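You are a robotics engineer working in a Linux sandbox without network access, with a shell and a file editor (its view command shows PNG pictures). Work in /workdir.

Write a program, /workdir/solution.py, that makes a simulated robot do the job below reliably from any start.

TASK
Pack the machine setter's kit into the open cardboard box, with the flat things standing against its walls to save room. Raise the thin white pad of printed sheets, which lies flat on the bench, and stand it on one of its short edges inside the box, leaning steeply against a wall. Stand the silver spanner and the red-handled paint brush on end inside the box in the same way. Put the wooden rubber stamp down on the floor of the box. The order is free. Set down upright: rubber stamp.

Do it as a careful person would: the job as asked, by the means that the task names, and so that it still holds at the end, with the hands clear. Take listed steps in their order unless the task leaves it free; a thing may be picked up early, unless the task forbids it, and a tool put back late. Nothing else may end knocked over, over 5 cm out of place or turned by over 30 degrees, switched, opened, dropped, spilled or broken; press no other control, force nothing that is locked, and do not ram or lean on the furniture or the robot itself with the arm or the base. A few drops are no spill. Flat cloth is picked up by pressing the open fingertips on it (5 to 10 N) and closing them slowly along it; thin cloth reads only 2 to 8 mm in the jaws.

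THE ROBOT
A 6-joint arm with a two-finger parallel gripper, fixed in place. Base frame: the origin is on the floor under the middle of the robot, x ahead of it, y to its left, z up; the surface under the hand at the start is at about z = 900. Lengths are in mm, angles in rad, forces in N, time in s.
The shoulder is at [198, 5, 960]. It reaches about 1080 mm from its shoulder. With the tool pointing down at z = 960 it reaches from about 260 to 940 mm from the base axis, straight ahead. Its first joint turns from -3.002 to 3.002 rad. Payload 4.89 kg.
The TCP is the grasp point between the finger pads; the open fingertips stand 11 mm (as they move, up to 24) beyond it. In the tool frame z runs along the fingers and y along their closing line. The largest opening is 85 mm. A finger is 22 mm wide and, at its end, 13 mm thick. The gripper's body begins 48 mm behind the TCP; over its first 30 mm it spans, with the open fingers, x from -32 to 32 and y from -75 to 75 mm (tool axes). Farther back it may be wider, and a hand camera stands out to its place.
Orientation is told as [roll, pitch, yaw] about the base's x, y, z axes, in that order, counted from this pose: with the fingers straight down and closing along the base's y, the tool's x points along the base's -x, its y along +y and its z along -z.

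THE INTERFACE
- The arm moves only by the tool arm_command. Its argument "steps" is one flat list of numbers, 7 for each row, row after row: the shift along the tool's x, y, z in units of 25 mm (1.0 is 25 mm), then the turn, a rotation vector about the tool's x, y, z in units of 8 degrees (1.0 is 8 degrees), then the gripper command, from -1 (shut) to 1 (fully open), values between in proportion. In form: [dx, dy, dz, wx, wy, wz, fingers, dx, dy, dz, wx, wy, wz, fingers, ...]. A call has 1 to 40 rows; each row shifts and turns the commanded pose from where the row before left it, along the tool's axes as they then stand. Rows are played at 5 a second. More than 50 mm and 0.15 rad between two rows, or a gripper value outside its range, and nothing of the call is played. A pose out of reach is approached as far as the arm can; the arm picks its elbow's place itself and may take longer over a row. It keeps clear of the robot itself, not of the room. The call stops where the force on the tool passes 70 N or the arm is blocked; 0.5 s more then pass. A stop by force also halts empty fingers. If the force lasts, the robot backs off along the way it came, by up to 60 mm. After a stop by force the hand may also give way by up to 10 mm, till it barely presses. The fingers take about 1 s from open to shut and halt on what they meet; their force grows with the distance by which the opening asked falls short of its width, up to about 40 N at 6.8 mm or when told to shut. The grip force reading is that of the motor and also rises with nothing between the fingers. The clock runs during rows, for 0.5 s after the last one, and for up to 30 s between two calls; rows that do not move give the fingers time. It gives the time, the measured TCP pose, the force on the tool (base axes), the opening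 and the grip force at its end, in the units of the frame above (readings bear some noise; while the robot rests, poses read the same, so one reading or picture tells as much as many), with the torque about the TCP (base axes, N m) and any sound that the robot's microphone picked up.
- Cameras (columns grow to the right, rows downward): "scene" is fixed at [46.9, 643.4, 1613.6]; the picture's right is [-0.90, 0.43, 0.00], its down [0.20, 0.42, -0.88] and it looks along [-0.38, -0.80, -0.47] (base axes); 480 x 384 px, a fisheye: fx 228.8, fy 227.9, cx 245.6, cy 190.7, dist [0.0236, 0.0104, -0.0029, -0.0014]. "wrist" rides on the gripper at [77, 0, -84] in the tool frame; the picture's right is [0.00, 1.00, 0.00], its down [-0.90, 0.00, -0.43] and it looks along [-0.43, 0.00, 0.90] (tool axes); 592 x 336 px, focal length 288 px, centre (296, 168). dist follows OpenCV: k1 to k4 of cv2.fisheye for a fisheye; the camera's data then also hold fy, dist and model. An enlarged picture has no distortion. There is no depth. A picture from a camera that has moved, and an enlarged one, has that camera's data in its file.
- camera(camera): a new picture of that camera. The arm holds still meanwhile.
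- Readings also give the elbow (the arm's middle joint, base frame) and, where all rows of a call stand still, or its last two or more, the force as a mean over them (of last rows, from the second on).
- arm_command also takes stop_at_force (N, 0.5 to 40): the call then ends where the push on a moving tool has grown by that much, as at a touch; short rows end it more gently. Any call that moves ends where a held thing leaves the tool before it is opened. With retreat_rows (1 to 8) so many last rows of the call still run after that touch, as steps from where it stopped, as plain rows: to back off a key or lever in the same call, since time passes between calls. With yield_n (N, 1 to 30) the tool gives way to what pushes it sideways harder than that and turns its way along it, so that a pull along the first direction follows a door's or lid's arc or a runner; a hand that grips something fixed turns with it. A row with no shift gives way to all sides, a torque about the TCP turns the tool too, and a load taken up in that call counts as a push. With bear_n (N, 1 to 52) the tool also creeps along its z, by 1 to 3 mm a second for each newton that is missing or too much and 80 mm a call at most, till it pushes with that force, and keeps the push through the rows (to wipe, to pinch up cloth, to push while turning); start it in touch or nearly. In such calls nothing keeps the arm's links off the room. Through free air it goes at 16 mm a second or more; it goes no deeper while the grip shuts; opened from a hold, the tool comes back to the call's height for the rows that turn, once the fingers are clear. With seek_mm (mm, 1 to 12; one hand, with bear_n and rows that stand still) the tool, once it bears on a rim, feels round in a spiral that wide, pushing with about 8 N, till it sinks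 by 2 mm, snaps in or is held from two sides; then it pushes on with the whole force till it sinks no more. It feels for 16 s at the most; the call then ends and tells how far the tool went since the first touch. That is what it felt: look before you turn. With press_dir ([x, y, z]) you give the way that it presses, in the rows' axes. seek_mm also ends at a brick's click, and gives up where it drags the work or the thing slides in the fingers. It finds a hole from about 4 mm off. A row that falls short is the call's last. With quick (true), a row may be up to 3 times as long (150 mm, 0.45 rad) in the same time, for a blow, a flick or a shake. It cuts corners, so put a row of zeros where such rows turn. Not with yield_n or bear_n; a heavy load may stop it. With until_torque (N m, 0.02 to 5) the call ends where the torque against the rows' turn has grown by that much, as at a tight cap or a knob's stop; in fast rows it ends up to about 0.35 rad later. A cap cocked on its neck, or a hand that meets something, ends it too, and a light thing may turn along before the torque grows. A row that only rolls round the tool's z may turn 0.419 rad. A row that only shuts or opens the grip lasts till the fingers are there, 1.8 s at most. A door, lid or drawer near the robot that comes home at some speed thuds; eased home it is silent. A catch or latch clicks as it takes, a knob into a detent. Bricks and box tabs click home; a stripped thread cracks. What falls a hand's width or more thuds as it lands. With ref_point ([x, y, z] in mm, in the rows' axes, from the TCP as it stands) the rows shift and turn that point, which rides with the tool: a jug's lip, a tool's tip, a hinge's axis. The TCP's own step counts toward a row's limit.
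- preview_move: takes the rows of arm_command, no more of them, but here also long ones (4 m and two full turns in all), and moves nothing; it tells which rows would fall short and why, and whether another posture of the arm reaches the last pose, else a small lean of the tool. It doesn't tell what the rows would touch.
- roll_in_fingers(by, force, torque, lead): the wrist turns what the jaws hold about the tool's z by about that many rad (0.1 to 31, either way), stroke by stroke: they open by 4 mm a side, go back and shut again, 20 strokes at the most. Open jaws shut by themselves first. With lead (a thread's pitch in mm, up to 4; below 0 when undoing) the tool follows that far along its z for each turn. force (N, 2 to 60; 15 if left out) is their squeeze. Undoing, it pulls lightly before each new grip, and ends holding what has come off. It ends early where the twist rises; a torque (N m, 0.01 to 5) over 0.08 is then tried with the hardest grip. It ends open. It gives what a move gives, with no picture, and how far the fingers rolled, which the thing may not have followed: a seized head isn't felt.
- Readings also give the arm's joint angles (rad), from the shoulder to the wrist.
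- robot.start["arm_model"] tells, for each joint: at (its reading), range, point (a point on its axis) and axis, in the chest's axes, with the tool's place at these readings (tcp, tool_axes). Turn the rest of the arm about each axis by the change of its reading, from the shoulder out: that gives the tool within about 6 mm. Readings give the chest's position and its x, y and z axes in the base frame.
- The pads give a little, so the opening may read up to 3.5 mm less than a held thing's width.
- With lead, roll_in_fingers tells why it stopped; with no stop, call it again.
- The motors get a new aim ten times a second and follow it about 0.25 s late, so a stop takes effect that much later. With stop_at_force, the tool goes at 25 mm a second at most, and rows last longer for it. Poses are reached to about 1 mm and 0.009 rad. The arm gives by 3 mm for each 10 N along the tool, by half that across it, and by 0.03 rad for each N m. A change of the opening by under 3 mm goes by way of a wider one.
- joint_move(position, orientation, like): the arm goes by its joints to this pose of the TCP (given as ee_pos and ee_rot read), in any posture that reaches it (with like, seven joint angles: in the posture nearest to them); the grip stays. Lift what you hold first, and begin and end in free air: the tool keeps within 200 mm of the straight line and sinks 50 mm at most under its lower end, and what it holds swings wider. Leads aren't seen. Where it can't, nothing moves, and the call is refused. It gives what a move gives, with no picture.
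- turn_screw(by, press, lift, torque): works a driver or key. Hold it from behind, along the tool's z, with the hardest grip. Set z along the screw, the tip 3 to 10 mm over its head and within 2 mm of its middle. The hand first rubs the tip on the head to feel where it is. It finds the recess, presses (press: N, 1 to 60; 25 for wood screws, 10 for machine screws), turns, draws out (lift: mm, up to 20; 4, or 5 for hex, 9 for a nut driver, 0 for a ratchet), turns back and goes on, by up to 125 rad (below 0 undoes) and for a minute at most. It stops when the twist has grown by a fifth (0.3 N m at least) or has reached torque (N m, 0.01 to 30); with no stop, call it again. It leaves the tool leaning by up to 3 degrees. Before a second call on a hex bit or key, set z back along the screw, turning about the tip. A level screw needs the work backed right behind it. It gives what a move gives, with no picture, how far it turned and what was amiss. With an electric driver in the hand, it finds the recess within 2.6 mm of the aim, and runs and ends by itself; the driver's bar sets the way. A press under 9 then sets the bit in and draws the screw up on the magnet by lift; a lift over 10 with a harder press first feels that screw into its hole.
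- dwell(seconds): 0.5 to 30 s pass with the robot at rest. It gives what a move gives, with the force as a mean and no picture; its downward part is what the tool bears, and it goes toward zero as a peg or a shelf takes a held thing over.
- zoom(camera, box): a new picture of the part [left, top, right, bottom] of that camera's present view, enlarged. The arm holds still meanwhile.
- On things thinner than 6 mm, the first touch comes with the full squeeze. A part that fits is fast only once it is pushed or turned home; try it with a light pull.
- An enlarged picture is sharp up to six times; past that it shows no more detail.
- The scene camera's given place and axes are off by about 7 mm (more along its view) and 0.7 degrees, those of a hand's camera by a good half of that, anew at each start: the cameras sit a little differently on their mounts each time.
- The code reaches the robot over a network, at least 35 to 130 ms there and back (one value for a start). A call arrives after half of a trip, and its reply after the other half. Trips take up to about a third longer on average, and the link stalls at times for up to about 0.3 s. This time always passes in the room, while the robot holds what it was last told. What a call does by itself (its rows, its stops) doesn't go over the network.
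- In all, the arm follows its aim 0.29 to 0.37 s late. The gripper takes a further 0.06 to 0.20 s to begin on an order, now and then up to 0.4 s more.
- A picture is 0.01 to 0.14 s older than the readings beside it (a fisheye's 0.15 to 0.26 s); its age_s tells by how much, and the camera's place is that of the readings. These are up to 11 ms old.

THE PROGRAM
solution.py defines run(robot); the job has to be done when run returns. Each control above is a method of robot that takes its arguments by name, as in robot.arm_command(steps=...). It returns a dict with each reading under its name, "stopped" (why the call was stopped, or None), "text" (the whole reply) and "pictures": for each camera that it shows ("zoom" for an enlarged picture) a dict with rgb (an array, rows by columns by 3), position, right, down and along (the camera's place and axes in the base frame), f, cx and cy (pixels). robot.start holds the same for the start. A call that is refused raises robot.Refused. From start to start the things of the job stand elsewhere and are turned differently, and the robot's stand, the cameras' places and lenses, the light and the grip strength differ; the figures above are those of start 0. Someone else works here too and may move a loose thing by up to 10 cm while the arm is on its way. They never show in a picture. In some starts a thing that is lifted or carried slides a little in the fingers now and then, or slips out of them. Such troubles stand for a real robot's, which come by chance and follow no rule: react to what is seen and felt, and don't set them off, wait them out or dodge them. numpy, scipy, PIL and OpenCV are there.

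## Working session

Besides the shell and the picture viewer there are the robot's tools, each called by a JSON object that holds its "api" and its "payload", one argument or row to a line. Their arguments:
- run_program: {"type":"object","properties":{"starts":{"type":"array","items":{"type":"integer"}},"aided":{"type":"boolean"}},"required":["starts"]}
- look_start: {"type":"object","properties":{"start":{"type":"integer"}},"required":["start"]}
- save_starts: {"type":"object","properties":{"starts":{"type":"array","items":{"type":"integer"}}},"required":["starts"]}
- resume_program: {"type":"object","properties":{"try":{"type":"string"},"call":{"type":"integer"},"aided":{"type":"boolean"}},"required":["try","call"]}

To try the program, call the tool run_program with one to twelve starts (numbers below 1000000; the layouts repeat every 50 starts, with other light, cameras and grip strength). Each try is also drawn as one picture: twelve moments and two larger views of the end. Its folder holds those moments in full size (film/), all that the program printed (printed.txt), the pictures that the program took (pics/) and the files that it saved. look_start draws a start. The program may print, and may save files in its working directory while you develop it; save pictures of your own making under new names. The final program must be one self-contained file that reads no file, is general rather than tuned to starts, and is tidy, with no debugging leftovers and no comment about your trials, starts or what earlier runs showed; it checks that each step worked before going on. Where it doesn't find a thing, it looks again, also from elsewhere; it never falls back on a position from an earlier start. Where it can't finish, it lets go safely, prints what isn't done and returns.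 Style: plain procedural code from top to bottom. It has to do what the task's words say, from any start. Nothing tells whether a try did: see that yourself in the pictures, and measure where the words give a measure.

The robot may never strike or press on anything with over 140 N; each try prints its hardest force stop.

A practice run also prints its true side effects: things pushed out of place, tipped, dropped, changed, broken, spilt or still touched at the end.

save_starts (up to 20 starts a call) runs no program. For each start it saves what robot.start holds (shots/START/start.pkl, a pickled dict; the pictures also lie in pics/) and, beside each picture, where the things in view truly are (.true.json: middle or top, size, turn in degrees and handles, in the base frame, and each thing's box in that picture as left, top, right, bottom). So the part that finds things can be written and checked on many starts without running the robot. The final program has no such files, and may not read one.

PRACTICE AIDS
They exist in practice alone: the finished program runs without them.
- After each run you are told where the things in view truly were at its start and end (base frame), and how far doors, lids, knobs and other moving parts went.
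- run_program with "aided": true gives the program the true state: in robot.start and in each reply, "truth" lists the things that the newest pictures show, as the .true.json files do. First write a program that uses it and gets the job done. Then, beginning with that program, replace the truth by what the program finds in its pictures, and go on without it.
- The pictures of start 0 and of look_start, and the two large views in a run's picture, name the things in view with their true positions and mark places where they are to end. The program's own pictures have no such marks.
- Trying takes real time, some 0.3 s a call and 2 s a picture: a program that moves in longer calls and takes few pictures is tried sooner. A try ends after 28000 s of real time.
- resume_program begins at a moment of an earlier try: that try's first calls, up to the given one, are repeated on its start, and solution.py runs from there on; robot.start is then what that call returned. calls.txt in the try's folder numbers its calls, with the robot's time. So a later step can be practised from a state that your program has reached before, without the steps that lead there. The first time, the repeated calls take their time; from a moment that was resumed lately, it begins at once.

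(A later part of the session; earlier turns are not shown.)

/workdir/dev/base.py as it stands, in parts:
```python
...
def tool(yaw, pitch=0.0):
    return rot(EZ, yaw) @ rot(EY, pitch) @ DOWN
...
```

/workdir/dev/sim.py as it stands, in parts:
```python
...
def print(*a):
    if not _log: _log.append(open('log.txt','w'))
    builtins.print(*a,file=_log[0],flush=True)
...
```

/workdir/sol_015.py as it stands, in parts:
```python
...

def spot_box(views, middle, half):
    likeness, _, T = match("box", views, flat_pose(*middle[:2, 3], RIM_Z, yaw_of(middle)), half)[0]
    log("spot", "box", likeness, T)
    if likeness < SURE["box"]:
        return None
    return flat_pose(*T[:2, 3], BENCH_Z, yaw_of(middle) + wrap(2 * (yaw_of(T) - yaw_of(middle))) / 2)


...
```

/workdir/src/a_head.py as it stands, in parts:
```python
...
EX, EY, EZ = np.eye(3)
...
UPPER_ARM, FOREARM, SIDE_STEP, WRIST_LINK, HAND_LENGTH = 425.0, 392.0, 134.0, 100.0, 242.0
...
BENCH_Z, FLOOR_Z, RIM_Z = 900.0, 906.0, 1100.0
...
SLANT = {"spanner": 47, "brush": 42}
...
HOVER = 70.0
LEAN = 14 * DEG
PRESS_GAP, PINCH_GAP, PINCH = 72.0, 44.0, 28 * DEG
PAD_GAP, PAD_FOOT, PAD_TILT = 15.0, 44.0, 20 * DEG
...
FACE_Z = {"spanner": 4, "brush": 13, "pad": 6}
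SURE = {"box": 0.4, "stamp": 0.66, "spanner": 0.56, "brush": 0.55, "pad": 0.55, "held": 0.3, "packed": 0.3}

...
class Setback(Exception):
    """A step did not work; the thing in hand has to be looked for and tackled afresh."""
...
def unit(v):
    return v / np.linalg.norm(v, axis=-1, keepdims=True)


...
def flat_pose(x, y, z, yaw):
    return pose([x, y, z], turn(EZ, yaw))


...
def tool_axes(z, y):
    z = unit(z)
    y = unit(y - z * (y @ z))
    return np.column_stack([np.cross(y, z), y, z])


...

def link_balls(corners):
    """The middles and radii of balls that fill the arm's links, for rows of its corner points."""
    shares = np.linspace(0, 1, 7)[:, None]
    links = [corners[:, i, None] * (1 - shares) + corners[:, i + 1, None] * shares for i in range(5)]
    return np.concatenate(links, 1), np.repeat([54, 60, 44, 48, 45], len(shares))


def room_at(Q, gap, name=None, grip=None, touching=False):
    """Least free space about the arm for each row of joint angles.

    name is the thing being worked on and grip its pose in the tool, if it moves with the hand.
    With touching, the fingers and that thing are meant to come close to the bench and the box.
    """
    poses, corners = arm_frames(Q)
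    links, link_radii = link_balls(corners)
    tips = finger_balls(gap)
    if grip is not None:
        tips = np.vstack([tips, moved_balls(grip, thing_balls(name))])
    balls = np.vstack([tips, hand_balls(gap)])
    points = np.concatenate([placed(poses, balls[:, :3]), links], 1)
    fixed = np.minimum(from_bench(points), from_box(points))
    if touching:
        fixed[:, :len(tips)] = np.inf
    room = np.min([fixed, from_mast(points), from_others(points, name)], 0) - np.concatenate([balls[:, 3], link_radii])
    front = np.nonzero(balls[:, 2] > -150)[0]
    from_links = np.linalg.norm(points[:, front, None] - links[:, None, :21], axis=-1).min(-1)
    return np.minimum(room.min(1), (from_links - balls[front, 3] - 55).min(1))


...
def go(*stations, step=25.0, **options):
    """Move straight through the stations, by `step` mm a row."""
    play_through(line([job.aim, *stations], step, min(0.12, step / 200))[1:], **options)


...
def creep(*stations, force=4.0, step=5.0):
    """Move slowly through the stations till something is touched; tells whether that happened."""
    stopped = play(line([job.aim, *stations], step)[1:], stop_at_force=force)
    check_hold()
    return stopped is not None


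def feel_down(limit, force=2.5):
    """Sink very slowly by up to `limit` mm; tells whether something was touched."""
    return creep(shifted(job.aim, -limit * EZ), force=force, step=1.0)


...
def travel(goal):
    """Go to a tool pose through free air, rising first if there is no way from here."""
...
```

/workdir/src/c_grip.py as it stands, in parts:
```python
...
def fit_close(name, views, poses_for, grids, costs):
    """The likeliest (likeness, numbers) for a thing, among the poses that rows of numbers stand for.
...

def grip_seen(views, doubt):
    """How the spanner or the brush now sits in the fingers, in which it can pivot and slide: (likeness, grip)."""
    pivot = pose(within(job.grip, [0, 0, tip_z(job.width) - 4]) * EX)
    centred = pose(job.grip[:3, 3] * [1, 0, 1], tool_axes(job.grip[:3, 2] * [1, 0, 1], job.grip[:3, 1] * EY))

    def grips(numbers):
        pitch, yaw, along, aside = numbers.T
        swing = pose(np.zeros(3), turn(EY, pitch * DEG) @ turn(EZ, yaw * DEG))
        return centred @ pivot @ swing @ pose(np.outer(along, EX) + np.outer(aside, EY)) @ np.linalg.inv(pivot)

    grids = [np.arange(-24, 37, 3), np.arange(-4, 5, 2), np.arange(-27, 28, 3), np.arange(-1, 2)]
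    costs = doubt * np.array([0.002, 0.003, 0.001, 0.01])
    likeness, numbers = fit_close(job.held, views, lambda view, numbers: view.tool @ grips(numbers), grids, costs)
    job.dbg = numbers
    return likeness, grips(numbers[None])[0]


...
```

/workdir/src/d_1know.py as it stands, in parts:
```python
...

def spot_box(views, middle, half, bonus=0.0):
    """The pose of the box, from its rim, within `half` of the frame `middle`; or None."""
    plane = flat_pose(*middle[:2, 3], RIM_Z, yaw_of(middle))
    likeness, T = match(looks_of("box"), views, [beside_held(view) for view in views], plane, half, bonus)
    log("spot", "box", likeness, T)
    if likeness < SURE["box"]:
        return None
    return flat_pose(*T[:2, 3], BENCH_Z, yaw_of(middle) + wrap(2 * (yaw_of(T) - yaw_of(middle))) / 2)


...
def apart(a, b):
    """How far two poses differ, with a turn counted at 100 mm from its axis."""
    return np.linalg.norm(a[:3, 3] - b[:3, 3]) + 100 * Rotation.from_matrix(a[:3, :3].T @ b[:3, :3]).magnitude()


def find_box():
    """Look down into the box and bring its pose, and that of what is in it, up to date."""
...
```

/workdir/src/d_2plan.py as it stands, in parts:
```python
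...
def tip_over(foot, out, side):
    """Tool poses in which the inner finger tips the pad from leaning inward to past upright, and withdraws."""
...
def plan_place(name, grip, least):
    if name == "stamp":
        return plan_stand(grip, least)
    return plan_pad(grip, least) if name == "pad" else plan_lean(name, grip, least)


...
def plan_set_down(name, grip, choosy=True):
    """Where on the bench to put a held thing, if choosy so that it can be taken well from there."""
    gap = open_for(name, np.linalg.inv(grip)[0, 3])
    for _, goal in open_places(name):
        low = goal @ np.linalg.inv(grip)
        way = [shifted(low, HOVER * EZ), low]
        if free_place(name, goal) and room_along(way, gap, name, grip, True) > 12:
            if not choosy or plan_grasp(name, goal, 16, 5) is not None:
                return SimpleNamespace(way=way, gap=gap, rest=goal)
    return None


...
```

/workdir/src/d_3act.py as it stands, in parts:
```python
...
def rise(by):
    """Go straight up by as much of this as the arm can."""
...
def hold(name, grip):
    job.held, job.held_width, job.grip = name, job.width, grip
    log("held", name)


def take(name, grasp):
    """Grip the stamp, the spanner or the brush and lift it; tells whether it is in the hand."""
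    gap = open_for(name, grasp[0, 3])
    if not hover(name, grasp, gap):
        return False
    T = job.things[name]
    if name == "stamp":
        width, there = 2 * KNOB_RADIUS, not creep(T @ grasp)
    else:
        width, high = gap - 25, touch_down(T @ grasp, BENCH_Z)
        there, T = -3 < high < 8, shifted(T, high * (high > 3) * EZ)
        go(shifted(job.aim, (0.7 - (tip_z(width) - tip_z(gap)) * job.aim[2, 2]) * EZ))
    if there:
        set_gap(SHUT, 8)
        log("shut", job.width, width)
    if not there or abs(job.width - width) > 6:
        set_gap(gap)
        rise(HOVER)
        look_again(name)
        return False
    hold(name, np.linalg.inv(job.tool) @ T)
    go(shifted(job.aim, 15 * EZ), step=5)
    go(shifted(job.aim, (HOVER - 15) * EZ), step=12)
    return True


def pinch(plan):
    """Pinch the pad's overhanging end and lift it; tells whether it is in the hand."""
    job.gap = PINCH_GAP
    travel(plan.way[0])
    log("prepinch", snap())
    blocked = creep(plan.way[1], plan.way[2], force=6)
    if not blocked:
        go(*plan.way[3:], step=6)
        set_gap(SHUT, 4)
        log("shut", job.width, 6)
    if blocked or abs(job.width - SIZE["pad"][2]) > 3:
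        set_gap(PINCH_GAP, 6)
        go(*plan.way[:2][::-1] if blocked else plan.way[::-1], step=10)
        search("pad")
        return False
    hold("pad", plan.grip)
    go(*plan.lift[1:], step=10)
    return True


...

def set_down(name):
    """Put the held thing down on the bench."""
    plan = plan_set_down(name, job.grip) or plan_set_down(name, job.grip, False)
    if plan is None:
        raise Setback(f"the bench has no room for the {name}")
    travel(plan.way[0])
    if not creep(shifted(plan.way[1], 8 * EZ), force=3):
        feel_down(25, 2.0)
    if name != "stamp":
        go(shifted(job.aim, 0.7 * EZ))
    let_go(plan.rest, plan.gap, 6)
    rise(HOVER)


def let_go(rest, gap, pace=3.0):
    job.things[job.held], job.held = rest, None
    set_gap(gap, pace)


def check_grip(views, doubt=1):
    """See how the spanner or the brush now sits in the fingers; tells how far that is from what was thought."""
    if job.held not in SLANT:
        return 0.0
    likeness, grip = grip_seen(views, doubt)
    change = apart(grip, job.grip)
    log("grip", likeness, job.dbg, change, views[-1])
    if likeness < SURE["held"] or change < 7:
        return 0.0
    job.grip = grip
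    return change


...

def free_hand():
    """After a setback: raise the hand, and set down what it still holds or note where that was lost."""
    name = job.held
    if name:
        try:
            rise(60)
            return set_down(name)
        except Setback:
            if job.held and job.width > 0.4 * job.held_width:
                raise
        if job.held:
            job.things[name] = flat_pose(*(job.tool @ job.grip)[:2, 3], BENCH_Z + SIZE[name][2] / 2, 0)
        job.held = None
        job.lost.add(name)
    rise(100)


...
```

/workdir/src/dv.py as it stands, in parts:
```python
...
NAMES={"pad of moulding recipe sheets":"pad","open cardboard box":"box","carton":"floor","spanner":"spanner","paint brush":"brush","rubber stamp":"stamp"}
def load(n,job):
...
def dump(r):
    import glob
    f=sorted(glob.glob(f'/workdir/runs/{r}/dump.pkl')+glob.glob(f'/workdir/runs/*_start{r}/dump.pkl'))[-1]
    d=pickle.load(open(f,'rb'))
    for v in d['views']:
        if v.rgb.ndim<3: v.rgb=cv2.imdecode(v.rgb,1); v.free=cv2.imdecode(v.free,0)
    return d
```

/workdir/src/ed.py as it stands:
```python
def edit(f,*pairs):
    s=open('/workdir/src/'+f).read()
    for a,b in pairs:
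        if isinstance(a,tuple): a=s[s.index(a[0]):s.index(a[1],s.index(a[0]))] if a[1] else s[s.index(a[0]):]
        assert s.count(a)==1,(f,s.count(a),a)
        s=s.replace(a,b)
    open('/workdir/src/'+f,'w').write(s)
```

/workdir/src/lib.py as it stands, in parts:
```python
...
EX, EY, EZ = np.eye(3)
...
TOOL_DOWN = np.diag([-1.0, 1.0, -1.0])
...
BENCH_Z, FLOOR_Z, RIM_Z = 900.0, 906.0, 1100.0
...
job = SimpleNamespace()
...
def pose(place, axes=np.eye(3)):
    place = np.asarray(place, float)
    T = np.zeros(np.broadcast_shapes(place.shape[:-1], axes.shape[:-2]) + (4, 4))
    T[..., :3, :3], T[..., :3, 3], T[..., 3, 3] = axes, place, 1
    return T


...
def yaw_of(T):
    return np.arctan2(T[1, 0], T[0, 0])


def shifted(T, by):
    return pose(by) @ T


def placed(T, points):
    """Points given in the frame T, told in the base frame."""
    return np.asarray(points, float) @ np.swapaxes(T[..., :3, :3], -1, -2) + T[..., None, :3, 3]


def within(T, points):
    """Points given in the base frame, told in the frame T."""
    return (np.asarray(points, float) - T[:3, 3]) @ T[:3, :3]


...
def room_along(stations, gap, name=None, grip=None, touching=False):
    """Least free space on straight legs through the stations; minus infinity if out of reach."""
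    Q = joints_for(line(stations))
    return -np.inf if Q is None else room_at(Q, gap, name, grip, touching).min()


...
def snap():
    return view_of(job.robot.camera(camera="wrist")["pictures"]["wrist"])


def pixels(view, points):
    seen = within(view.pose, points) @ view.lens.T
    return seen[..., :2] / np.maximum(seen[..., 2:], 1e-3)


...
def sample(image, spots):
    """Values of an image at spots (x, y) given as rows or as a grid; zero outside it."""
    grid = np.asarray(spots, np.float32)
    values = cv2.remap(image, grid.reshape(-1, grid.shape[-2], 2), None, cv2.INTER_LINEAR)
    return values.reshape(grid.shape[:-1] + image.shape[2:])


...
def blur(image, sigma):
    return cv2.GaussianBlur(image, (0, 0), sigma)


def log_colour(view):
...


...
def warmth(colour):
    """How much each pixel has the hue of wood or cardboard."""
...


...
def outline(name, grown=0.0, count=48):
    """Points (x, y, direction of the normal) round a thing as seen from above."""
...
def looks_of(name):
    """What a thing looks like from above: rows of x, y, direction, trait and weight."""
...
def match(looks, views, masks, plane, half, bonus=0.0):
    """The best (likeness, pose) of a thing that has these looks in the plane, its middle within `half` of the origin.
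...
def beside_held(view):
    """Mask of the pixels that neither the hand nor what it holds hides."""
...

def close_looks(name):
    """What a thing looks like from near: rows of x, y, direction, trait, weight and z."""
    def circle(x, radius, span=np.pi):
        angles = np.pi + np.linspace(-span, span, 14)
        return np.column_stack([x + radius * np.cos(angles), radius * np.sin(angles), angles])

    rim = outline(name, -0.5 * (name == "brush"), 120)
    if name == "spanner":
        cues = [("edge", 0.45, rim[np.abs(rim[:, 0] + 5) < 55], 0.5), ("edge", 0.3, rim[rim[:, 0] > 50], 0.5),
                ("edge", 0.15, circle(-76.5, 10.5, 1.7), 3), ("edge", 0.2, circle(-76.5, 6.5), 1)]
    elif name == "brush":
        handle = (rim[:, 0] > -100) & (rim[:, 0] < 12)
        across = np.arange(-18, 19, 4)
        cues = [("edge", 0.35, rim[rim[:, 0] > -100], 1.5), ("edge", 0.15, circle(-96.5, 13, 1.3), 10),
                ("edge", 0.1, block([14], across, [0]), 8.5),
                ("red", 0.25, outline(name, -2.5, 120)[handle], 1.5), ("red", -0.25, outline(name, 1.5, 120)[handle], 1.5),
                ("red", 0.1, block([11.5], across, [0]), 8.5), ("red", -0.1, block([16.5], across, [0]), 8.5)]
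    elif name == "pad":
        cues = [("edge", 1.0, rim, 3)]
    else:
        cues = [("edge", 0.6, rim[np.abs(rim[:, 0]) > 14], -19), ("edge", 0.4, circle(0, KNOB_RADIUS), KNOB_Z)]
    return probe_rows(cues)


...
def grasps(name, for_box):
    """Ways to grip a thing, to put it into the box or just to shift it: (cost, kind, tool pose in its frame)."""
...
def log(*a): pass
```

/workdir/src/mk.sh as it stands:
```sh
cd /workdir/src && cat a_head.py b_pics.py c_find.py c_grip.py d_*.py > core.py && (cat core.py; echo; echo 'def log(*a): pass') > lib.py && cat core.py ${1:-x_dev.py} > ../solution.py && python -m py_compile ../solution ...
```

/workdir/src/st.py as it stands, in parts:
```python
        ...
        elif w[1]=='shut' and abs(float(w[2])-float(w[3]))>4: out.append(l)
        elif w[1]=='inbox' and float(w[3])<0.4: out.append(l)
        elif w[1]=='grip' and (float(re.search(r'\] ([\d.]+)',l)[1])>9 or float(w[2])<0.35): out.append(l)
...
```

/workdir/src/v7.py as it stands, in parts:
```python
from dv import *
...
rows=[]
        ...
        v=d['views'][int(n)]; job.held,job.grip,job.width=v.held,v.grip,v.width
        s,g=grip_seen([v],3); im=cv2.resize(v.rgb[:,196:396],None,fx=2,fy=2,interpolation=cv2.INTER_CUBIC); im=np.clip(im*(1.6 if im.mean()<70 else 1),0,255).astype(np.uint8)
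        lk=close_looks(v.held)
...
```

View /workdir/tmp.png

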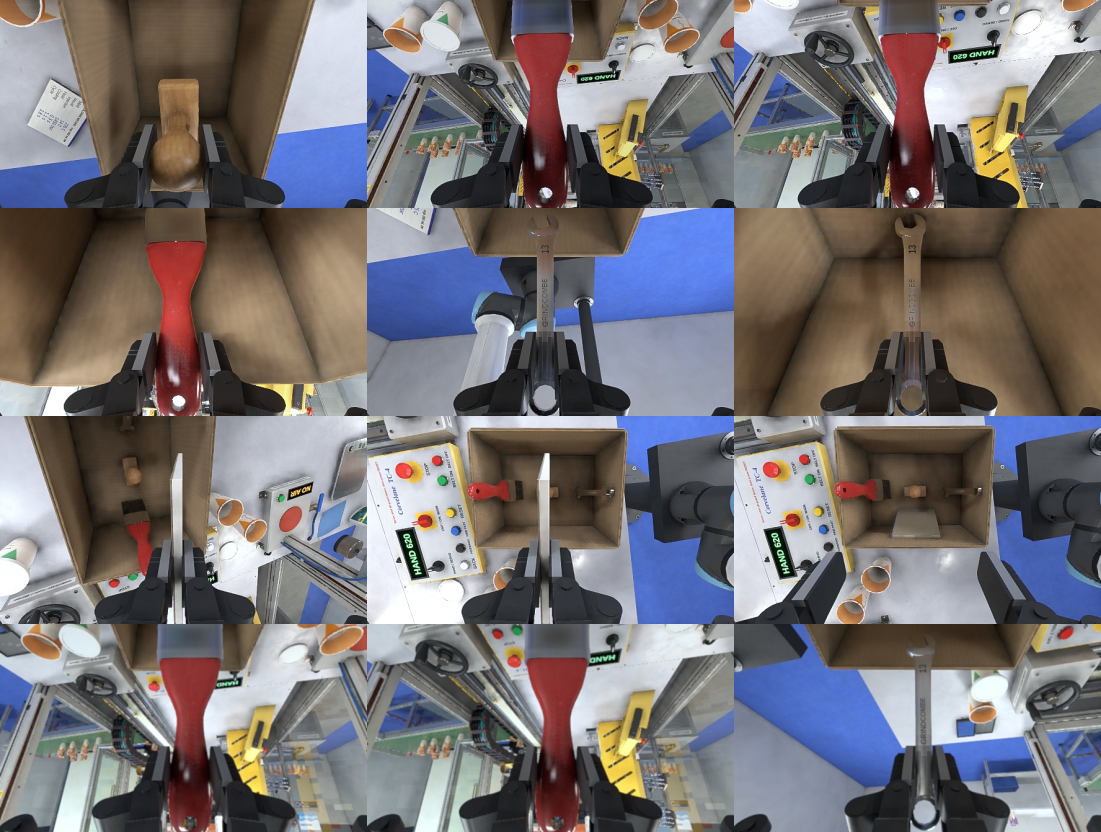

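```bash
cd /workdir/src && python - <<'E'
from ed import edit
edit('c_find.py',('def close_looks(name):','''def rim_contrasts(views):
    """For each side of the box, how clearly its rim shows where it is thought to be; NaN if it is out of sight."""
    rim = shifted(job.box, (RIM_Z - BENCH_Z) * EZ)
    rings = np.array([outline("box", grown, 240) for grown in range(-9, 10, 3)])
    points, sides = placed(rim, rings * [1, 1, 0]), np.round(rings[0, :, 2] / (np.pi / 2)) % 4
    steps, counts = np.zeros((5, len(sides))), np.zeros(len(sides))
    for view in views:
        spots, camera = pixels(view, points), within(rim, view.pose[:3, 3])
        wood = sample(warmth(blur(log_colour(view), 0.7)), spots)
        facing = np.cos(rings[0, :, 2]) * (rings[0, :, 0] - camera[0]) + np.sin(rings[0, :, 2]) * (rings[0, :, 1] - camera[1])
        seen = (sample(np.float32(beside_held(view)), spots).min(0) > 0.99) & (facing > 15)
        steps, counts = steps + (wood[:-2] - wood[2:]) * seen, counts + seen
    return np.array([steps[:, side].sum(1).max() / counts[side].sum() if counts[side].sum() > 8 else np.nan
                     for side in sides == np.arange(4)[:, None]])


def close_looks(name):'''))
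E
sh mk.sh; cat > t16.py <<'E'
from dv import *
from lib import *
import re,glob
np.set_printoptions(precision=2,suppress=True,linewidth=200)
for r in sys.argv[1:]:
    d=dump(r); job.__dict__.update(d['job'])
    for v in d['views']:
        t=v.tr.get('floor')
        if v.held and t and np.all(np.abs(within(v.box,v.tool[:3,3])[:2])<150):
            job.held,job.grip=v.held,v.grip; out=[]
            for sh in ((0,0),(20,0),(-20,0),(0,20),(0,-20)):
                job.box=v.box@pose([*sh,0]); c=rim_contrasts([v]); out.append(c if sh==(0,0) else round(float(np.nanmin(np.append(c,9))),2))
            print(r,v.n,v.held,round(v.tool[2,3]),*out,'boxerr',round(np.linalg.norm(np.array(t.get('top',t.get('centre'))[:2])-v.box[:2,3])))
E
python t16.py 112 113 114 115 116 117 101
```

```text
Traceback (most recent call last):
  File "<stdin>", line 2, in <module>
  File "/workdir/src/ed.py", line 5, in edit
    assert s.count(a)==1,(f,s.count(a),a)
           ^^^^^^^^^^^^^
AssertionError: ('c_find.py', 0, 'def close_looks(name):')
Traceback (most recent call last):
  File "/workdir/src/t16.py", line 12, in <module>
    job.box=v.box@pose([*sh,0]); c=rim_contrasts([v]); out.append(c if sh==(0,0) else round(float(np.nanmin(np.append(c,9))),2))
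                                   ^^^^^^^^^^^^^
NameError: name 'rim_contrasts' is not defined
```

```bash
cd /workdir/src && python - <<'E'
from ed import edit
edit('c_grip.py',('def close_looks(name):','''def rim_contrasts(views):
    """For each side of the box, how clearly its rim shows where it is thought to be; NaN if it is out of sight."""
    rim = shifted(job.box, (RIM_Z - BENCH_Z) * EZ)
    rings = np.array([outline("box", grown, 240) for grown in range(-9, 10, 3)])
    points, sides = placed(rim, rings * [1, 1, 0]), np.round(rings[0, :, 2] / (np.pi / 2)) % 4
    steps, counts = np.zeros((5, len(sides))), np.zeros(len(sides))
    for view in views:
        spots, camera = pixels(view, points), within(rim, view.pose[:3, 3])
        wood = sample(warmth(blur(log_colour(view), 0.7)), spots)
        facing = np.cos(rings[0, :, 2]) * (rings[0, :, 0] - camera[0]) + np.sin(rings[0, :, 2]) * (rings[0, :, 1] - camera[1])
        seen = (sample(np.float32(beside_held(view)), spots).min(0) > 0.99) & (facing > 15)
        steps, counts = steps + (wood[:-2] - wood[2:]) * seen, counts + seen
    return np.array([steps[:, side].sum(1).max() / counts[side].sum() if counts[side].sum() > 8 else np.nan
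                     for side in sides == np.arange(4)[:, None]])


def close_looks(name):'''))
E
sh mk.sh; python t16.py 112 113 114 115 116 117 101
```

```text
112 18 stamp 1191 [nan  1. nan  1.] 1.0 1.0 0.0 0.0 boxerr 1
112 19 stamp 1325 [0.54 0.94 0.93 0.76] 0.0 0.0 0.02 0.0 boxerr 1
113 18 stamp 1190 [nan  1. nan  1.] 1.0 1.0 0.0 0.0 boxerr 2
113 19 stamp 1327 [0.53 0.93 0.93 0.79] 0.01 0.0 0.01 0.0 boxerr 2
114 15 stamp 1189 [0.92 0.97 0.96 0.96] 0.0 0.0 0.0 0.0 boxerr 1
114 20 brush 1321 [ nan 0.96 0.74 0.96] 0.04 0.81 0.0 0.0 boxerr 1
114 21 brush 1319 [ nan  nan 0.85  nan] 9.0 0.0 0.72 0.71 boxerr 1
114 22 brush 1097 [nan nan nan nan] 0.0 0.29 9.0 0.0 boxerr 1
114 25 spanner 1276 [0.81 0.94  nan 0.95] 0.1 0.01 0.0 0.0 boxerr 1
114 26 spanner 1052 [nan nan nan nan] 9.0 9.0 9.0 9.0 boxerr 1
114 31 pad 1271 [ nan 1.    nan 0.94] 0.86 0.0 0.0 0.0 boxerr 1
114 32 pad 1326 [0.93 0.94 0.79 0.95] 0.0 0.0 0.0 0.0 boxerr 1
115 14 stamp 1189 [ nan 0.96 0.95 0.94] 0.0 0.0 0.0 0.0 boxerr 2
115 15 stamp 1191 [ nan 0.96 0.95 0.94] 0.0 0.0 0.0 0.0 boxerr 2
115 16 stamp 1191 [ nan 0.96 0.95 0.94] 0.0 0.0 0.0 0.0 boxerr 2
115 18 stamp 1193 [nan  1. nan  1.] 0.0 1.0 0.0 0.0 boxerr 2
115 19 stamp 1329 [0.91 0.94 0.95 0.76] 0.0 0.0 0.01 0.01 boxerr 2
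115 23 brush 1318 [0.73 0.76  nan 0.85] 0.65 0.06 -0.01 0.0 boxerr 3
115 24 brush 1318 [nan nan nan nan] 9.0 9.0 9.0 9.0 boxerr 3
115 25 brush 1330 [0.89 0.81 0.95 0.81] 0.0 0.0 0.0 0.0 boxerr 3
115 26 brush 1088 [nan nan nan nan] 9.0 9.0 9.0 9.0 boxerr 0
115 27 brush 1306 [0.72 0.73  nan 0.81] 0.64 0.01 0.0 0.0 boxerr 0
115 28 brush 1307 [0.87 0.86  nan 0.85] 0.03 0.0 0.0 0.02 boxerr 0
115 29 brush 1083 [nan nan nan nan] 9.0 9.0 9.0 9.0 boxerr 7
115 33 spanner 1274 [ nan 0.97 0.93 0.99] 0.01 0.0 0.0 0.0 boxerr 1
115 34 spanner 1051 [nan nan nan nan] 9.0 9.0 9.0 9.0 boxerr 1
115 39 pad 1269 [ nan 1.    nan 0.95] 0.95 0.95 0.0 0.0 boxerr 1
115 40 pad 1326 [0.73 0.89 0.93 0.82] 0.0 0.0 0.0 0.0 boxerr 1
116 35 pad 1271 [0.87 0.88 1.    nan] 0.0 0.0 -0.0 0.0 boxerr 2
117 32 stamp 1327 [0.2  0.07 0.02 0.  ] 0.0 0.0 0.02 0.01 boxerr 21
117 48 pad 1269 [0.88 0.85 0.95  nan] 0.0 0.0 -0.01 0.01 boxerr 2
101 18 stamp 1194 [0.85 0.89 0.96 0.94] 0.0 0.0 0.01 0.0 boxerr 1
```

```bash
cd /workdir/src && cat t15.py; cat > t17.py <<'E'
from dv import *
from lib import *
import glob
for f in sorted(glob.glob('/workdir/runs/02[0-2]*/dump.pkl')):
    d=pickle.load(open(f,'rb')); j=d['job']
    tr={}
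    for v in d['views'][:17]:
        for k,t in v.tr.items(): tr.setdefault(k,t)
    print(f.split('/')[3],round(np.degrees(yaw_of(j['bench']))),round(np.linalg.norm(j['bench'][:2,3])),j['bench_ends'].round(),round(np.ptp(j['bench_ends'])),{k:tuple(within(j['bench'],np.array(t.get('centre',t.get('top'))))[:2].round().astype(int).tolist()) for k,t in tr.items() if k!='floor'})
E
python t17.py; ls ../shots | wc -l; ls ../data
```

```text
from dv import *
import lib as L
from lib import *
job.bench_ends=np.array([-700,900])
for yaw,edge in ((-45,330),(-45,380),(-45,430),(0,330),(0,380),(45,330),(45,430)):
    job.bench=pose(heading(yaw*DEG)*edge+BENCH_Z*EZ,turn(EZ,yaw*DEG)); job.joints=np.array([yaw*DEG-0.2,0,1.2,1.2,1.57,0]); o=[]
    def play(poses): job.joints=joints_for(poses[-1][None])[0]; o.append(f'{(poses[-1]@CAMERA_MOUNT)[2,3]-1000:.0f}')
    L.play=play; L.path_poses=lambda p,g:[g]; L.snap=lambda:1
    st=sweep_to
    def sw(*a):
        r=st(*a)
        if r is None: o.append('--')
        return r
    L.sweep_to=sw; survey_views(); print(yaw,edge,' '.join(o))
021_start10 0 379 [-624.  977.] 1601 {'pad': (62, 452), 'box': (164, -3), 'spanner': (116, 773), 'brush': (279, 489), 'stamp': (68, -474)}
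021_start2 0 331 [-627.  967.] 1594 {'pad': (100, 195), 'box': (211, -59), 'spanner': (92, 726), 'brush': (298, 607), 'stamp': (197, -596)}
022_start101 0 380 [-624.  967.] 1591 {'pad': (129, 265), 'box': (237, -20), 'spanner': (69, 602), 'brush': (213, 541), 'stamp': (162, -596)}
022_start108 0 329 [-722.  883.] 1605 {'pad': (131, 155), 'box': (206, -108), 'brush': (90, 385), 'stamp': (64, -562), 'spanner': (85, 664)}
022_start109 45 429 [-677.  936.] 1613 {'pad': (192, 219), 'box': (256, -89), 'spanner': (279, 582), 'brush': (117, 574), 'stamp': (486, -507)}
022_start112 0 329 [-724.  884.] 1608 {'pad': (138, 181), 'box': (221, -129), 'spanner': (126, 765), 'brush': (260, 398), 'stamp': (58, -607)}
022_start113 0 380 [-675.  932.] 1608 {'pad': (125, 292), 'box': (223, -16), 'spanner': (88, 648), 'brush': (144, 477), 'stamp': (99, -523)}
022_start114 -45 380 [-610.  979.] 1589 {'pad': (89, 399), 'box': (117, -38), 'spanner': (48, 809), 'brush': (103, 590), 'stamp': (158, -371)}
022_start115 -45 327 [-611.  971.] 1582 {'pad': (227, 389), 'box': (284, 27), 'spanner': (248, 763), 'brush': (55, 541), 'stamp': (114, -445)}
022_start116 -45 379 [-671.  922.] 1593 {'pad': (58, 191), 'box': (212, -53), 'spanner': (135, 710), 'brush': (151, 438), 'stamp': (142, -480)}
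022_start117 -45 329 [-684.  892.] 1576 {'pad': (58, 350), 'box': (137, -108), 'spanner': (128, 786), 'brush': (290, 474), 'stamp': (434, -589)}
022_start118 0 380 [-676.  928.] 1604 {'pad': (89, 267), 'box': (198, -161), 'spanner': (163, 731), 'brush': (129, 547), 'stamp': (65, -497)}
50
cal0.pkl
cal12.pkl
cal17.pkl
cal20.pkl
cal23.pkl
cal27.pkl
cal28.pkl
cal43.pkl
cal5.pkl
cal9.pkl
raw0.pkl
raw12.pkl
raw17.pkl
raw20.pkl
raw23.pkl
raw27.pkl
raw28.pkl
raw43.pkl
raw5.pkl
raw9.pkl
```

```bash
cd /workdir/src && python t15.py; cat v4.py; cat t7.py
```

```text
-45 330 430 430 430 430 430 430 430 430 310 380 -- 340 -- -- --
-45 380 430 430 430 430 430 430 430 430 360 430 -- 370 -- 360 --
-45 430 430 430 430 430 430 430 430 430 430 430 320 390 -- 430 --
0 330 430 430 430 430 430 430 430 430 430 430 430 430 430 430 430
0 380 430 430 430 430 430 430 430 430 430 430 430 430 430 430 430
45 330 430 430 430 430 430 430 430 430 430 430 430 430 430 430 430
45 430 430 430 430 430 430 430 430 430 430 430 430 430 430 430 430
from dv import *
from lib import *
ims=[]
for n in sys.argv[1:]:
    views,pts,tr=load(n,job)
    t=tr.get('floor') or tr['box']; c=t.get('centre',t.get('top')); T=flat_pose(c[0],c[1],1100,np.radians(t['yaw']))
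    views.sort(key=lambda v:np.linalg.norm(pixels(v,T[:3,3])-[296,110]))
    for v in views[:2]:
        im=cv2.resize(v.rgb,None,fx=1.5,fy=1.5,interpolation=cv2.INTER_CUBIC)
        for p in (pixels(v,placed(T,outline('box')*[1,1,0]))+.5)*1.5-.5: cv2.circle(im,tuple(np.round(p*8).astype(int)),8,(0,255,0),-1,shift=3)
        ims.append(im)
    print(n,tr['box'],tr.get('floor'))
cv2.imwrite('/workdir/dev/v.png',np.vstack([np.hstack(ims[i:i+2]) for i in range(0,len(ims),2)])[...,::-1])
from dv import *
from lib import *
def d(T): return None if T is None else (round(T[0,3]), round(np.degrees(np.arccos(-T[2,2]))), 'up' if T[2,0]>=-1e-6 else 'down')
def b(w): return (*within(job.bench,w[:3,3])[:2].round().tolist(),round(np.degrees(wrap(yaw_of(w)-yaw_of(job.bench)))))
for n in sys.argv[1:]:
    setup(n); job.dice=np.random.default_rng(1); job.aim=pose([200,-500,1300],TOOL_DOWN)
    for name in ('stamp','brush','spanner','pad'):
        t0=time.time(); o=f'{n} {name} {b(job.things[name])} '
        for _ in range(3):
            m=next_move(name)
            if m is None: o+='NONE'; break
            k,p=m
            if k=='slide': job.things[name]=p.way[-1]; o+=f'slide {p.gap} {d(p.press)} {len(p.way)} {b(p.way[-1])} '
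            elif k=='shift': job.things[name]=plan_set_down(name,np.linalg.inv(p)).rest; o+=f'shift {d(p)} {b(job.things[name])} '
            else:
                grip=p.grip if k=='pinch' else np.linalg.inv(p); o+=f'{k} {d(p) if k=="take" else ""} '
                q=plan_place(name,grip,7) or plan_place(name,grip,3)
                o+=f'place {"NONE" if q is None else within(job.box,q.rest[:3,3])[:2].round()}'
                if q: job.things[name]=q.rest; job.packed.append(name)
                break
        print(o,round(time.time()-t0,1),flush=True)
```

```bash
cd /workdir/src && python - <<'E'
from ed import edit
edit('a_head.py',
(('def link_balls(corners):','def room_at('),'''def link_balls(corners):
    """The middles and radii of balls that fill the arm's links, for rows of its corner points."""
    shoulder, outer, elbow, cuff, wrist, centre = np.moveaxis(corners, 1, 0)
    side = (outer - elbow) / SIDE_STEP
    ridge = 35 * side + 33 * np.cross(side, unit(outer - shoulder))
    links = [(shoulder, outer, 10, 54, 54), (outer, elbow, 4, 60, 60), (elbow, cuff, 10, 58, 42), (cuff, wrist, 4, 48, 48),
             (wrist, centre, 3, 45, 45), (shoulder + ridge, outer + ridge, 14, 30, 30)]
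    return (np.concatenate([np.linspace(a, b, count, axis=1) for a, b, count, *_ in links], 1),
            np.concatenate([np.linspace(first, last, count) for *_, count, first, last in links]))


'''),
('links[:, None, :21]','links[:, None, :24]'))
edit('c_grip.py',
(('def rim_contrasts(views):','def close_looks('),'''def box_in_place(views):
    """Whether the box's rim shows where it is thought to be, on each side that the views see from within."""
    rim = shifted(job.box, (RIM_Z - BENCH_Z) * EZ)
    rings = np.array([outline("box", grown, 240) for grown in range(-9, 10, 3)])
    points, normals = placed(rim, rings * [1, 1, 0]), rings[0, :, 2]
    steps, counts = 0, 0
    for view in views:
        spots = pixels(view, points)
        x, y = (rings[0, :, :2] - within(rim, view.pose[:3, 3])[:2]).T
        seen = (sample(np.float32(beside_held(view)), spots).min(0) > 0.99) & (x * np.cos(normals) + y * np.sin(normals) > 15)
        wood = sample(warmth(blur(log_colour(view), 0.7)), spots)
        steps, counts = steps + (wood[:-2] - wood[2:]) * seen, counts + seen
    sides = [side for side in np.round(normals / (np.pi / 2)) % 4 == np.arange(4)[:, None] if counts[side].sum() > 8]
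    contrasts = [steps[:, side].sum(1).max() / counts[side].sum() for side in sides]
    log("rim", np.array(contrasts) * 100)
    return min(contrasts, default=0) > SURE["rim"]


'''),
('def grip_seen(views, doubt):','def grip_seen(view, doubt):'),
('fit_close(job.held, views, lambda view, numbers: view.tool @ grips(numbers), grids, costs)','fit_close(job.held, [view], lambda view, numbers: view.tool @ grips(numbers), grids, costs)'))
edit('a_head.py',('"held": 0.3, "packed": 0.3}','"held": 0.3, "packed": 0.3,\n        "rim": 0.25}'))
edit('d_1know.py',
('''    plane = flat_pose(*middle[:2, 3], RIM_Z, yaw_of(middle))
    likeness, T = match(looks_of("box"), views, [beside_held(view) for view in views], plane, half, bonus)''','''    plane = flat_pose(*middle[:2, 3], RIM_Z, yaw_of(middle))
    likeness, T = match(looks_of("box"), views, [beside_held(view) for view in views], plane, half)'''),
('def spot_box(views, middle, half, bonus=0.0):','def spot_box(views, middle, half):'))
edit('d_2plan.py',
('''        way = [shifted(low, HOVER * EZ), low]
        if free_place''','''        way = [shifted(low, 1.5 * HOVER * EZ), low]
        if free_place'''))
edit('d_3act.py',
('''    job.held, job.held_width, job.grip = name, job.width, grip
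''','''    job.held, job.held_width, job.grip, job.first_grip = name, job.width, grip, grip
'''),
('''    go(shifted(job.aim, (HOVER - 15) * EZ), step=12)
''','''    go(shifted(job.aim, (HOVER - 15) * EZ), step=12)
    if name in SLANT:
        check_grip(snap())
'''),
('''    hold("pad", plan.grip)
''','''    hold("pad", plan.grip)
    job.pinch = plan
'''),
(('def set_down(name):','def let_go('),'''def set_down(name):
    """Put the held thing back on the bench; if it has pivoted in the fingers, the bench turns it back."""
    if name == "pad":
        travel(job.pinch.lift[-1])
        go(*job.pinch.lift[::-1], step=10)
        let_go(job.things[name], PINCH_GAP)
        go(*job.pinch.way[::-1], step=8)
        return
    plan = plan_set_down(name, job.first_grip) or plan_set_down(name, job.first_grip, False)
    if plan is None:
        raise Setback(f"the bench has no room for the {name}")
    travel(plan.way[0])
    if not creep(shifted(plan.way[1], 8 * EZ), force=3 if name == "stamp" else 8):
        feel_down(25, 2.0 if name == "stamp" else 4.0)
    if name != "stamp":
        go(shifted(job.aim, 0.7 * EZ))
    let_go(plan.rest, plan.gap, 6)
    rise(HOVER)


'''),
(('def check_grip(','def free_hand('),'''def check_grip(view, doubt=1):
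    """See how the spanner or the brush now sits in the fingers; tells whether it has moved there."""
    likeness, grip = grip_seen(view, doubt)
    log("grip", likeness, job.dbg, apart(grip, job.grip), view)
    moved = likeness > SURE["held"] and apart(grip, job.grip) > 7 * doubt
    if moved:
        job.grip = grip
    return moved


def line_up(name):
    """Carry the held thing over its place in the box; returns the plan and a picture from there."""
    for first in (True, False):
        plan = plan_place(name, job.grip, 10) or plan_place(name, job.grip, 3)
        if plan is None:
            raise Setback(f"the box has no room for the {name}")
        travel(plan.way[0])
        view = snap()
        log("over", view)
        if not (first and name in SLANT and check_grip(view)):
            return plan, view


def lower(name, plan, view):
    """Lower the held thing to the floor of the box; tells whether it stands there as planned."""
    views, low = [view], plan.way[-1]
    blocked = name in SLANT and creep(shifted(plan.way[0], -100 * EZ), force=3)
    if name in SLANT:
        views.append(snap())
    if not box_in_place(views):
        go(plan.way[0], step=12)
        find_box()
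        return False
    if blocked or name in SLANT and check_grip(views[-1], 2):
        return False
    touched = creep(*plan.way[1:-1], shifted(low, 8 * EZ), force=3) or feel_down(22, 2.0)
    high = job.tool[2, 3] - low[2, 3]
    log("floor", touched, high)
    if not touched or high > 30:
        return False
    if name in SLANT:
        job.grip = job.grip @ pose(-high * (job.tool @ job.grip)[2, 0] * EX)
        check_grip(snap(), 2)
        length = (job.tool @ job.grip)[:3, 0]
        return abs(np.sign(length[2]) * length @ plan.out - np.sin(LEAN)) < 0.13
    return True


def put_in(name):
    """Carry the held thing into the box and leave it there."""
    for _ in range(4):
        plan, view = line_up(name)
        if lower(name, plan, view):
            break
        if job.aim[2, 3] < plan.way[0][2, 3] - 5 and apart(job.aim, plan.way[0]) < 260:
            go(*[T for T in plan.way[::-1] if T[2, 3] > job.aim[2, 3]], step=12)
    else:
        raise Setback(f"the {name} did not come to stand on the floor of the box")
    job.packed.append(name)
    if name == "stamp":
        let_go(plan.rest, 55)
        go(plan.way[0])
    elif name == "pad":
        foot = job.tool[:3, 3] + job.tool[:3, 2] * (FLOOR_Z + 1 - job.tool[2, 3]) / job.tool[2, 2]
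        foot[2] = FLOOR_Z
        let_go(plan.rest, PAD_GAP)
        poses = tip_over(foot, plan.out, plan.side)
        for T in poses[1:-1]:
            go(T, T, T, step=5)
            log("tip", within(pose(foot, tool_axes(EZ, np.cross(EZ, plan.out))), job.tool[:3, 3]), np.array(job.reply["ft_force"]) @ plan.out, job.reply["ft_force"][2])
        go(poses[-1])
    else:
        let_go(plan.rest, plan.gap)
        go(shifted(job.aim, plan.away[1][:3, 3] - plan.away[0][:3, 3]), step=10)
        go(plan.away[2])


'''))
edit('st.py',("        elif w[1]=='inbox'","        elif w[1]=='rim' and min([float(x) for x in re.findall(r'-?[\\d.]+',l.split('rim')[1])] or [0])<50: out.append(l)\n        elif w[1]=='inbox'"))
E
sh mk.sh; sed -i 's/grip_seen(\[v\],3)/grip_seen(v,3)/' v7.py; python t15.py; python t7.py 9 27 20 23 43 12 17 5 0 28
```

```text
-45 330 430 430 430 430 430 430 430 430 310 380 -- 330 -- -- --
-45 380 430 430 430 430 430 430 430 430 360 420 -- 350 -- -- --
-45 430 430 430 430 430 430 430 430 430 420 430 310 360 -- 430 --
0 330 430 430 430 430 430 430 430 430 430 430 430 430 430 430 430
0 380 430 430 430 430 430 430 430 430 430 430 430 430 430 430 430
45 330 430 430 430 430 430 430 430 430 430 430 430 430 430 430 430
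45 430 430 430 430 430 430 430 430 430 430 430 430 430 430 430 430
9 stamp (485.0, -508.0, 94) shift (-3, 52, 'up') (200.0, -487.0, 90) take (0, 0, 'up') place [0. 0.] 0.8
9 brush (117.0, 573.0, -87) shift (28, 0, 'up') (150.0, 493.0, -30) take (-77, 42, 'up') place [100.  -0.] 0.8
9 spanner (279.0, 581.0, 179) shift (-5, 15, 'up') (150.0, 493.0, 150) take (-57, 47, 'up') place [-0. 74.] 0.8
9 pad (192.0, 218.0, 39) slide 72.0 (0, 0, 'up') 2 (26.0, 213.0, 0) pinch  place [ -0. -77.] 0.6
27 stamp (346.0, -286.0, 144) take (0, 0, 'up') place [0. 0.] 0.2
27 brush (155.0, 630.0, 112) take (-77, 42, 'up') place [100.  -0.] 0.3
27 spanner (171.0, 904.0, -143) shift (2, 30, 'up') (150.0, 692.0, 150) take (-57, 47, 'up') place [-104.    0.] 1.3
27 pad (85.0, 307.0, 77) slide 72.0 (0, 0, 'up') 2 (26.0, 342.0, 0) pinch  place [ 0. 77.] 1.0
20 stamp (211.0, -233.0, 91) take (0, 0, 'up') place [0. 0.] 0.3
20 brush (225.0, 565.0, -118) shift (28, 0, 'up') (200.0, 547.0, -60) take (-75, 35, 'up') place [100.  -0.] 0.9
20 spanner (174.0, 836.0, 131) slide 72.0 (0, 28, 'down') 2 (150.0, 827.0, 120) take (-57, 47, 'up') place [-104.    0.] 0.5
20 pad (92.0, 331.0, -126) slide 72.0 (0, 0, 'up') 2 (26.0, 337.0, -180) pinch  place [  0. -77.] 1.6
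23 stamp (92.0, -569.0, -138) take (0, 0, 'up') place [0. 0.] 0.2
23 brush (231.0, 394.0, 83) shift (-70, 0, 'up') (150.0, 550.0, 60) take (-75, 35, 'up') place [100.   0.] 0.9
23 spanner (71.0, 902.0, 112) take (-57, 47, 'up') place [  0. -74.] 0.3
23 pad (98.0, 265.0, 98) slide 72.0 (0, 0, 'up') 3 (26.0, 270.0, -180) pinch  place [-107.   -0.] 1.1
43 stamp (167.0, -438.0, -128) take (0, 0, 'up') place [0. 0.] 0.2
43 brush (281.0, 408.0, 90) take (-77, 42, 'up') place [-100.   -0.] 0.3
43 spanner (79.0, 504.0, -56) shift (0, 0, 'up') (150.0, 444.0, -30) take (-57, 47, 'up') place [-0. 74.] 2.9
43 pad (195.0, 113.0, -160) slide 72.0 (0, 0, 'up') 2 (26.0, 304.0, -180) pinch  place [ 42. -77.] 1.0
12 stamp (56.0, -607.0, -54) take (0, 0, 'up') place [0. 0.] 0.2
12 brush (259.0, 398.0, -160) shift (28, 0, 'up') (150.0, 374.0, -150) take (-77, 42, 'up') place [100.   0.] 0.8
12 spanner (125.0, 765.0, -63) shift (0, 0, 'up') (150.0, 724.0, -30) take (-57, 47, 'up') place [-104.   -0.] 0.6
12 pad (137.0, 181.0, 132) slide 72.0 (0, 0, 'up') 2 (26.0, 269.0, 180) pinch  place [ 0. 77.] 1.1
17 stamp (434.0, -591.0, -173) NONE 1.6
17 brush (291.0, 473.0, 18) take (-77, 42, 'up') place [ -0. -70.] 0.1
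17 spanner (129.0, 785.0, 122) take (-57, 47, 'up') place [104.  12.] 0.6
17 pad (59.0, 349.0, 178) slide 72.0 (0, 0, 'up') 2 (26.0, 347.0, -180) pinch  place [-107.    0.] 1.1
5 stamp (30.0, -635.0, 132) take (0, 30, 'up') place [20.  0.] 1.3
5 brush (264.0, 400.0, -44) take (-77, 42, 'up') place [-30. -70.] 0.2
5 spanner (85.0, 782.0, 42) take (-57, 47, 'up') place [-104.    0.] 0.3
5 pad (63.0, 352.0, 12) slide 72.0 (0, 0, 'up') 2 (26.0, 367.0, 0) pinch  place [107.   0.] 1.0
0 stamp (210.0, -357.0, -118) take (0, 0, 'up') place [0. 0.] 0.2
0 brush (108.0, 455.0, 173) take (-77, 42, 'up') place [-100.   -0.] 0.3
0 spanner (117.0, 723.0, 171) shift (0, 0, 'up') (150.0, 705.0, 120) take (-57, 47, 'up') place [104.   0.] 0.8
0 pad (74.0, 294.0, -109) slide 72.0 (0, 0, 'up') 2 (26.0, 285.0, -180) pinch  place [-0. 77.] 1.1
28 stamp (396.0, -540.0, 22) shift (-7, 42, 'up') (150.0, -435.0, 0) take (0, 18, 'up') place [0. 0.] 1.3
28 brush (176.0, 437.0, -84) shift (28, 0, 'up') (200.0, 405.0, -90) take (-77, 42, 'up') place [100.  -0.] 0.7
28 spanner (93.0, 816.0, 173) shift (2, 30, 'up') (150.0, 615.0, 150) take (-54, 40, 'up') place [-104.    0.] 1.3
28 pad (44.0, 350.0, -90) slide 72.0 (0, 0, 'up') 2 (26.0, 335.0, 0) pinch  place [  0. -77.] 1.2
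```

```bash
cd /workdir/src && python - <<'E'
from ed import edit
edit('d_3act.py',
(('def line_up(name):','    job.packed.append(name)'),'''def line_up(name):
    """Carry the held thing to the mouth of the box; returns the plan and pictures that show the rim."""
    for first in (True, False):
        plan = plan_place(name, job.grip, 10) or plan_place(name, job.grip, 3)
        if plan is None:
            raise Setback(f"the box has no room for the {name}")
        travel(plan.way[0])
        views = [snap()]
        log("over", views[0])
        if name not in SLANT:
            return plan, views
        if not (first and check_grip(views[0])):
            creep(shifted(plan.way[0], -100 * EZ), force=3)
            return plan, views + [snap()]


def lower(name, plan, view):
    """Lower the held thing to the floor of the box; tells whether it stands there as planned."""
    low = plan.way[-1]
    if name in SLANT and check_grip(view, 2):
        return False
    touched = creep(*plan.way[1:-1], shifted(low, 8 * EZ), force=3) or feel_down(22, 2.0)
    high = job.tool[2, 3] - low[2, 3]
    log("floor", touched, high)
    if not touched or high > 30:
        return False
    if name in SLANT:
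        job.grip = job.grip @ pose(-high * (job.tool @ job.grip)[2, 0] * EX)
        check_grip(snap(), 2)
        length = (job.tool @ job.grip)[:3, 0]
        return abs(np.sign(length[2]) * length @ plan.out - np.sin(LEAN)) < 0.13
    return True


def put_in(name):
    """Carry the held thing into the box and leave it there."""
    for _ in range(4):
        plan, views = line_up(name)
        in_place = box_in_place(views)
        if in_place and lower(name, plan, views[-1]):
            break
        go(*[T for T in plan.way[::-1] if T[2, 3] > job.aim[2, 3]], step=12)
        if not in_place:
            find_box()
    else:
        raise Setback(f"the {name} did not come to stand on the floor of the box")
'''))
E
sh mk.sh; cat > t18.py <<'E'
from dv import *
import lib as L
from lib import *
import glob,json
L.BACK_DEPTH=2000
for n in range(50):
    tr={}
    for f in glob.glob(f'/workdir/shots/{n}/**/*.true.json',recursive=True):
        j=json.load(open(f)); j=j if isinstance(j,list) else j.get('things',j)
        for t in j:
            if t['name'] in NAMES: tr[NAMES[t['name']]]=t
    if 'stamp' not in tr or 'box' not in tr: print(n,'unseen',list(tr)); continue
    c=tr['box']['centre']; job.box=flat_pose(c[0],c[1],900,np.radians(tr['box']['yaw']))
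    job.bench=pose([-3000,0,900]); L.from_others=lambda p,b:np.full(p.shape[:-1],99.)
    job.things={'stamp':flat_pose(*tr['stamp']['centre'],np.radians(tr['stamp']['yaw']))}; job.packed=[]; job.aim=pose([200,-500,1300],TOOL_DOWN)
    T=job.things['stamp']
    best=max(room_along([T@g,shifted(T@g,HOVER*EZ)],62,'stamp',np.linalg.inv(g),True) for _,_,g in grasps('stamp',False))
    print(n,T[:2,3],round(np.hypot(*T[:2,3])),job.box[:2,3],round(best),'<<<<' if best<12 else '')
E
python t18.py
```

```text
0 [ 202. -706.] 734 [ 399. -501.] 6 <<<<
1 [ 543. -596.] 806 [617. -19.] 6 <<<<
2 [ 528. -596.] 796 [542. -59.] 6 <<<<
3 [  67. -803.] 806 [ 450. -531.] 6 <<<<
4 [ 498. -537.] 732 [535.  26.] 6 <<<<
5 [ 360. -635.] 730 [460. -73.] 6 <<<<
6 [  25. -760.] 760 [ 320. -383.] 6 <<<<
7 [  61. -810.] 812 [ 369. -515.] 6 <<<<
8 [ 392. -562.] 685 [ 535. -108.] 6 <<<<
9 [1006.  288.] 1046 [548. 421.] 3 <<<<
10 [ 447. -474.] 652 [543.  -3.] 6 <<<<
11 [ 161. -753.] 770 [ 491. -516.] 6 <<<<
12 [ 386. -607.] 719 [ 549. -129.] 6 <<<<
13 [ 479. -523.] 709 [603. -16.] 6 <<<<
14 unseen ['pad', 'box', 'spanner', 'brush', 'floor']
15 [  -3. -627.] 627 [ 451. -413.] 6 <<<<
16 unseen ['pad', 'box', 'spanner', 'brush', 'floor']
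17 [ 122. -957.] 965 [ 253. -406.] -17 <<<<
18 [ 445. -497.] 667 [ 578. -161.] 6 <<<<
19 [  37. -684.] 685 [ 381. -468.] 6 <<<<
20 [ 287. -617.] 680 [ 408. -382.] 6 <<<<
21 [ 105. -856.] 862 [ 451. -568.] 6 <<<<
22 [  77. -556.] 561 [ 328. -353.] 6 <<<<
23 [ 420. -569.] 707 [508. -14.] 6 <<<<
24 [ 146. -543.] 562 [ 340. -411.] 6 <<<<
25 unseen ['pad', 'box', 'spanner', 'brush', 'floor']
26 [ 180. -928.] 945 [ 332. -481.] 5 <<<<
27 [ 276. -680.] 734 [ 393. -376.] 6 <<<<
28 [ 201. -966.] 987 [ 385. -389.] 3 <<<<
29 [ 538. -655.] 848 [660. -76.] 6 <<<<
30 [ 439. -594.] 739 [543. -53.] 6 <<<<
31 unseen ['pad', 'box', 'spanner', 'brush', 'floor']
32 [ 304. -667.] 733 [ 414. -488.] 6 <<<<
33 [ 387. -543.] 667 [480. -94.] 6 <<<<
34 unseen ['pad', 'box', 'spanner', 'brush']
35 [ 462. -504.] 684 [ 507. -177.] 6 <<<<
36 [  72. -710.] 714 [ 405. -577.] 6 <<<<
37 [ 497. -627.] 800 [525. -99.] 6 <<<<
38 [ 439. -594.] 739 [566. -95.] 6 <<<<
39 [   2. -692.] 692 [ 375. -394.] 6 <<<<
40 [  55. -739.] 741 [ 388. -410.] 6 <<<<
41 [ 483. -527.] 715 [ 610. -146.] 6 <<<<
42 [ 293. -889.] 936 [ 447. -486.] 6 <<<<
43 [ 112. -731.] 740 [ 402. -607.] 6 <<<<
44 [  26. -785.] 785 [ 437. -487.] 6 <<<<
45 [ 221. -635.] 672 [ 391. -455.] 6 <<<<
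46 unseen ['pad', 'box', 'spanner', 'brush']
47 [ 213. -791.] 819 [ 409. -528.] 6 <<<<
48 unseen ['pad', 'box', 'spanner', 'brush']
49 [ 320. -738.] 804 [ 375. -386.] 6 <<<<
```

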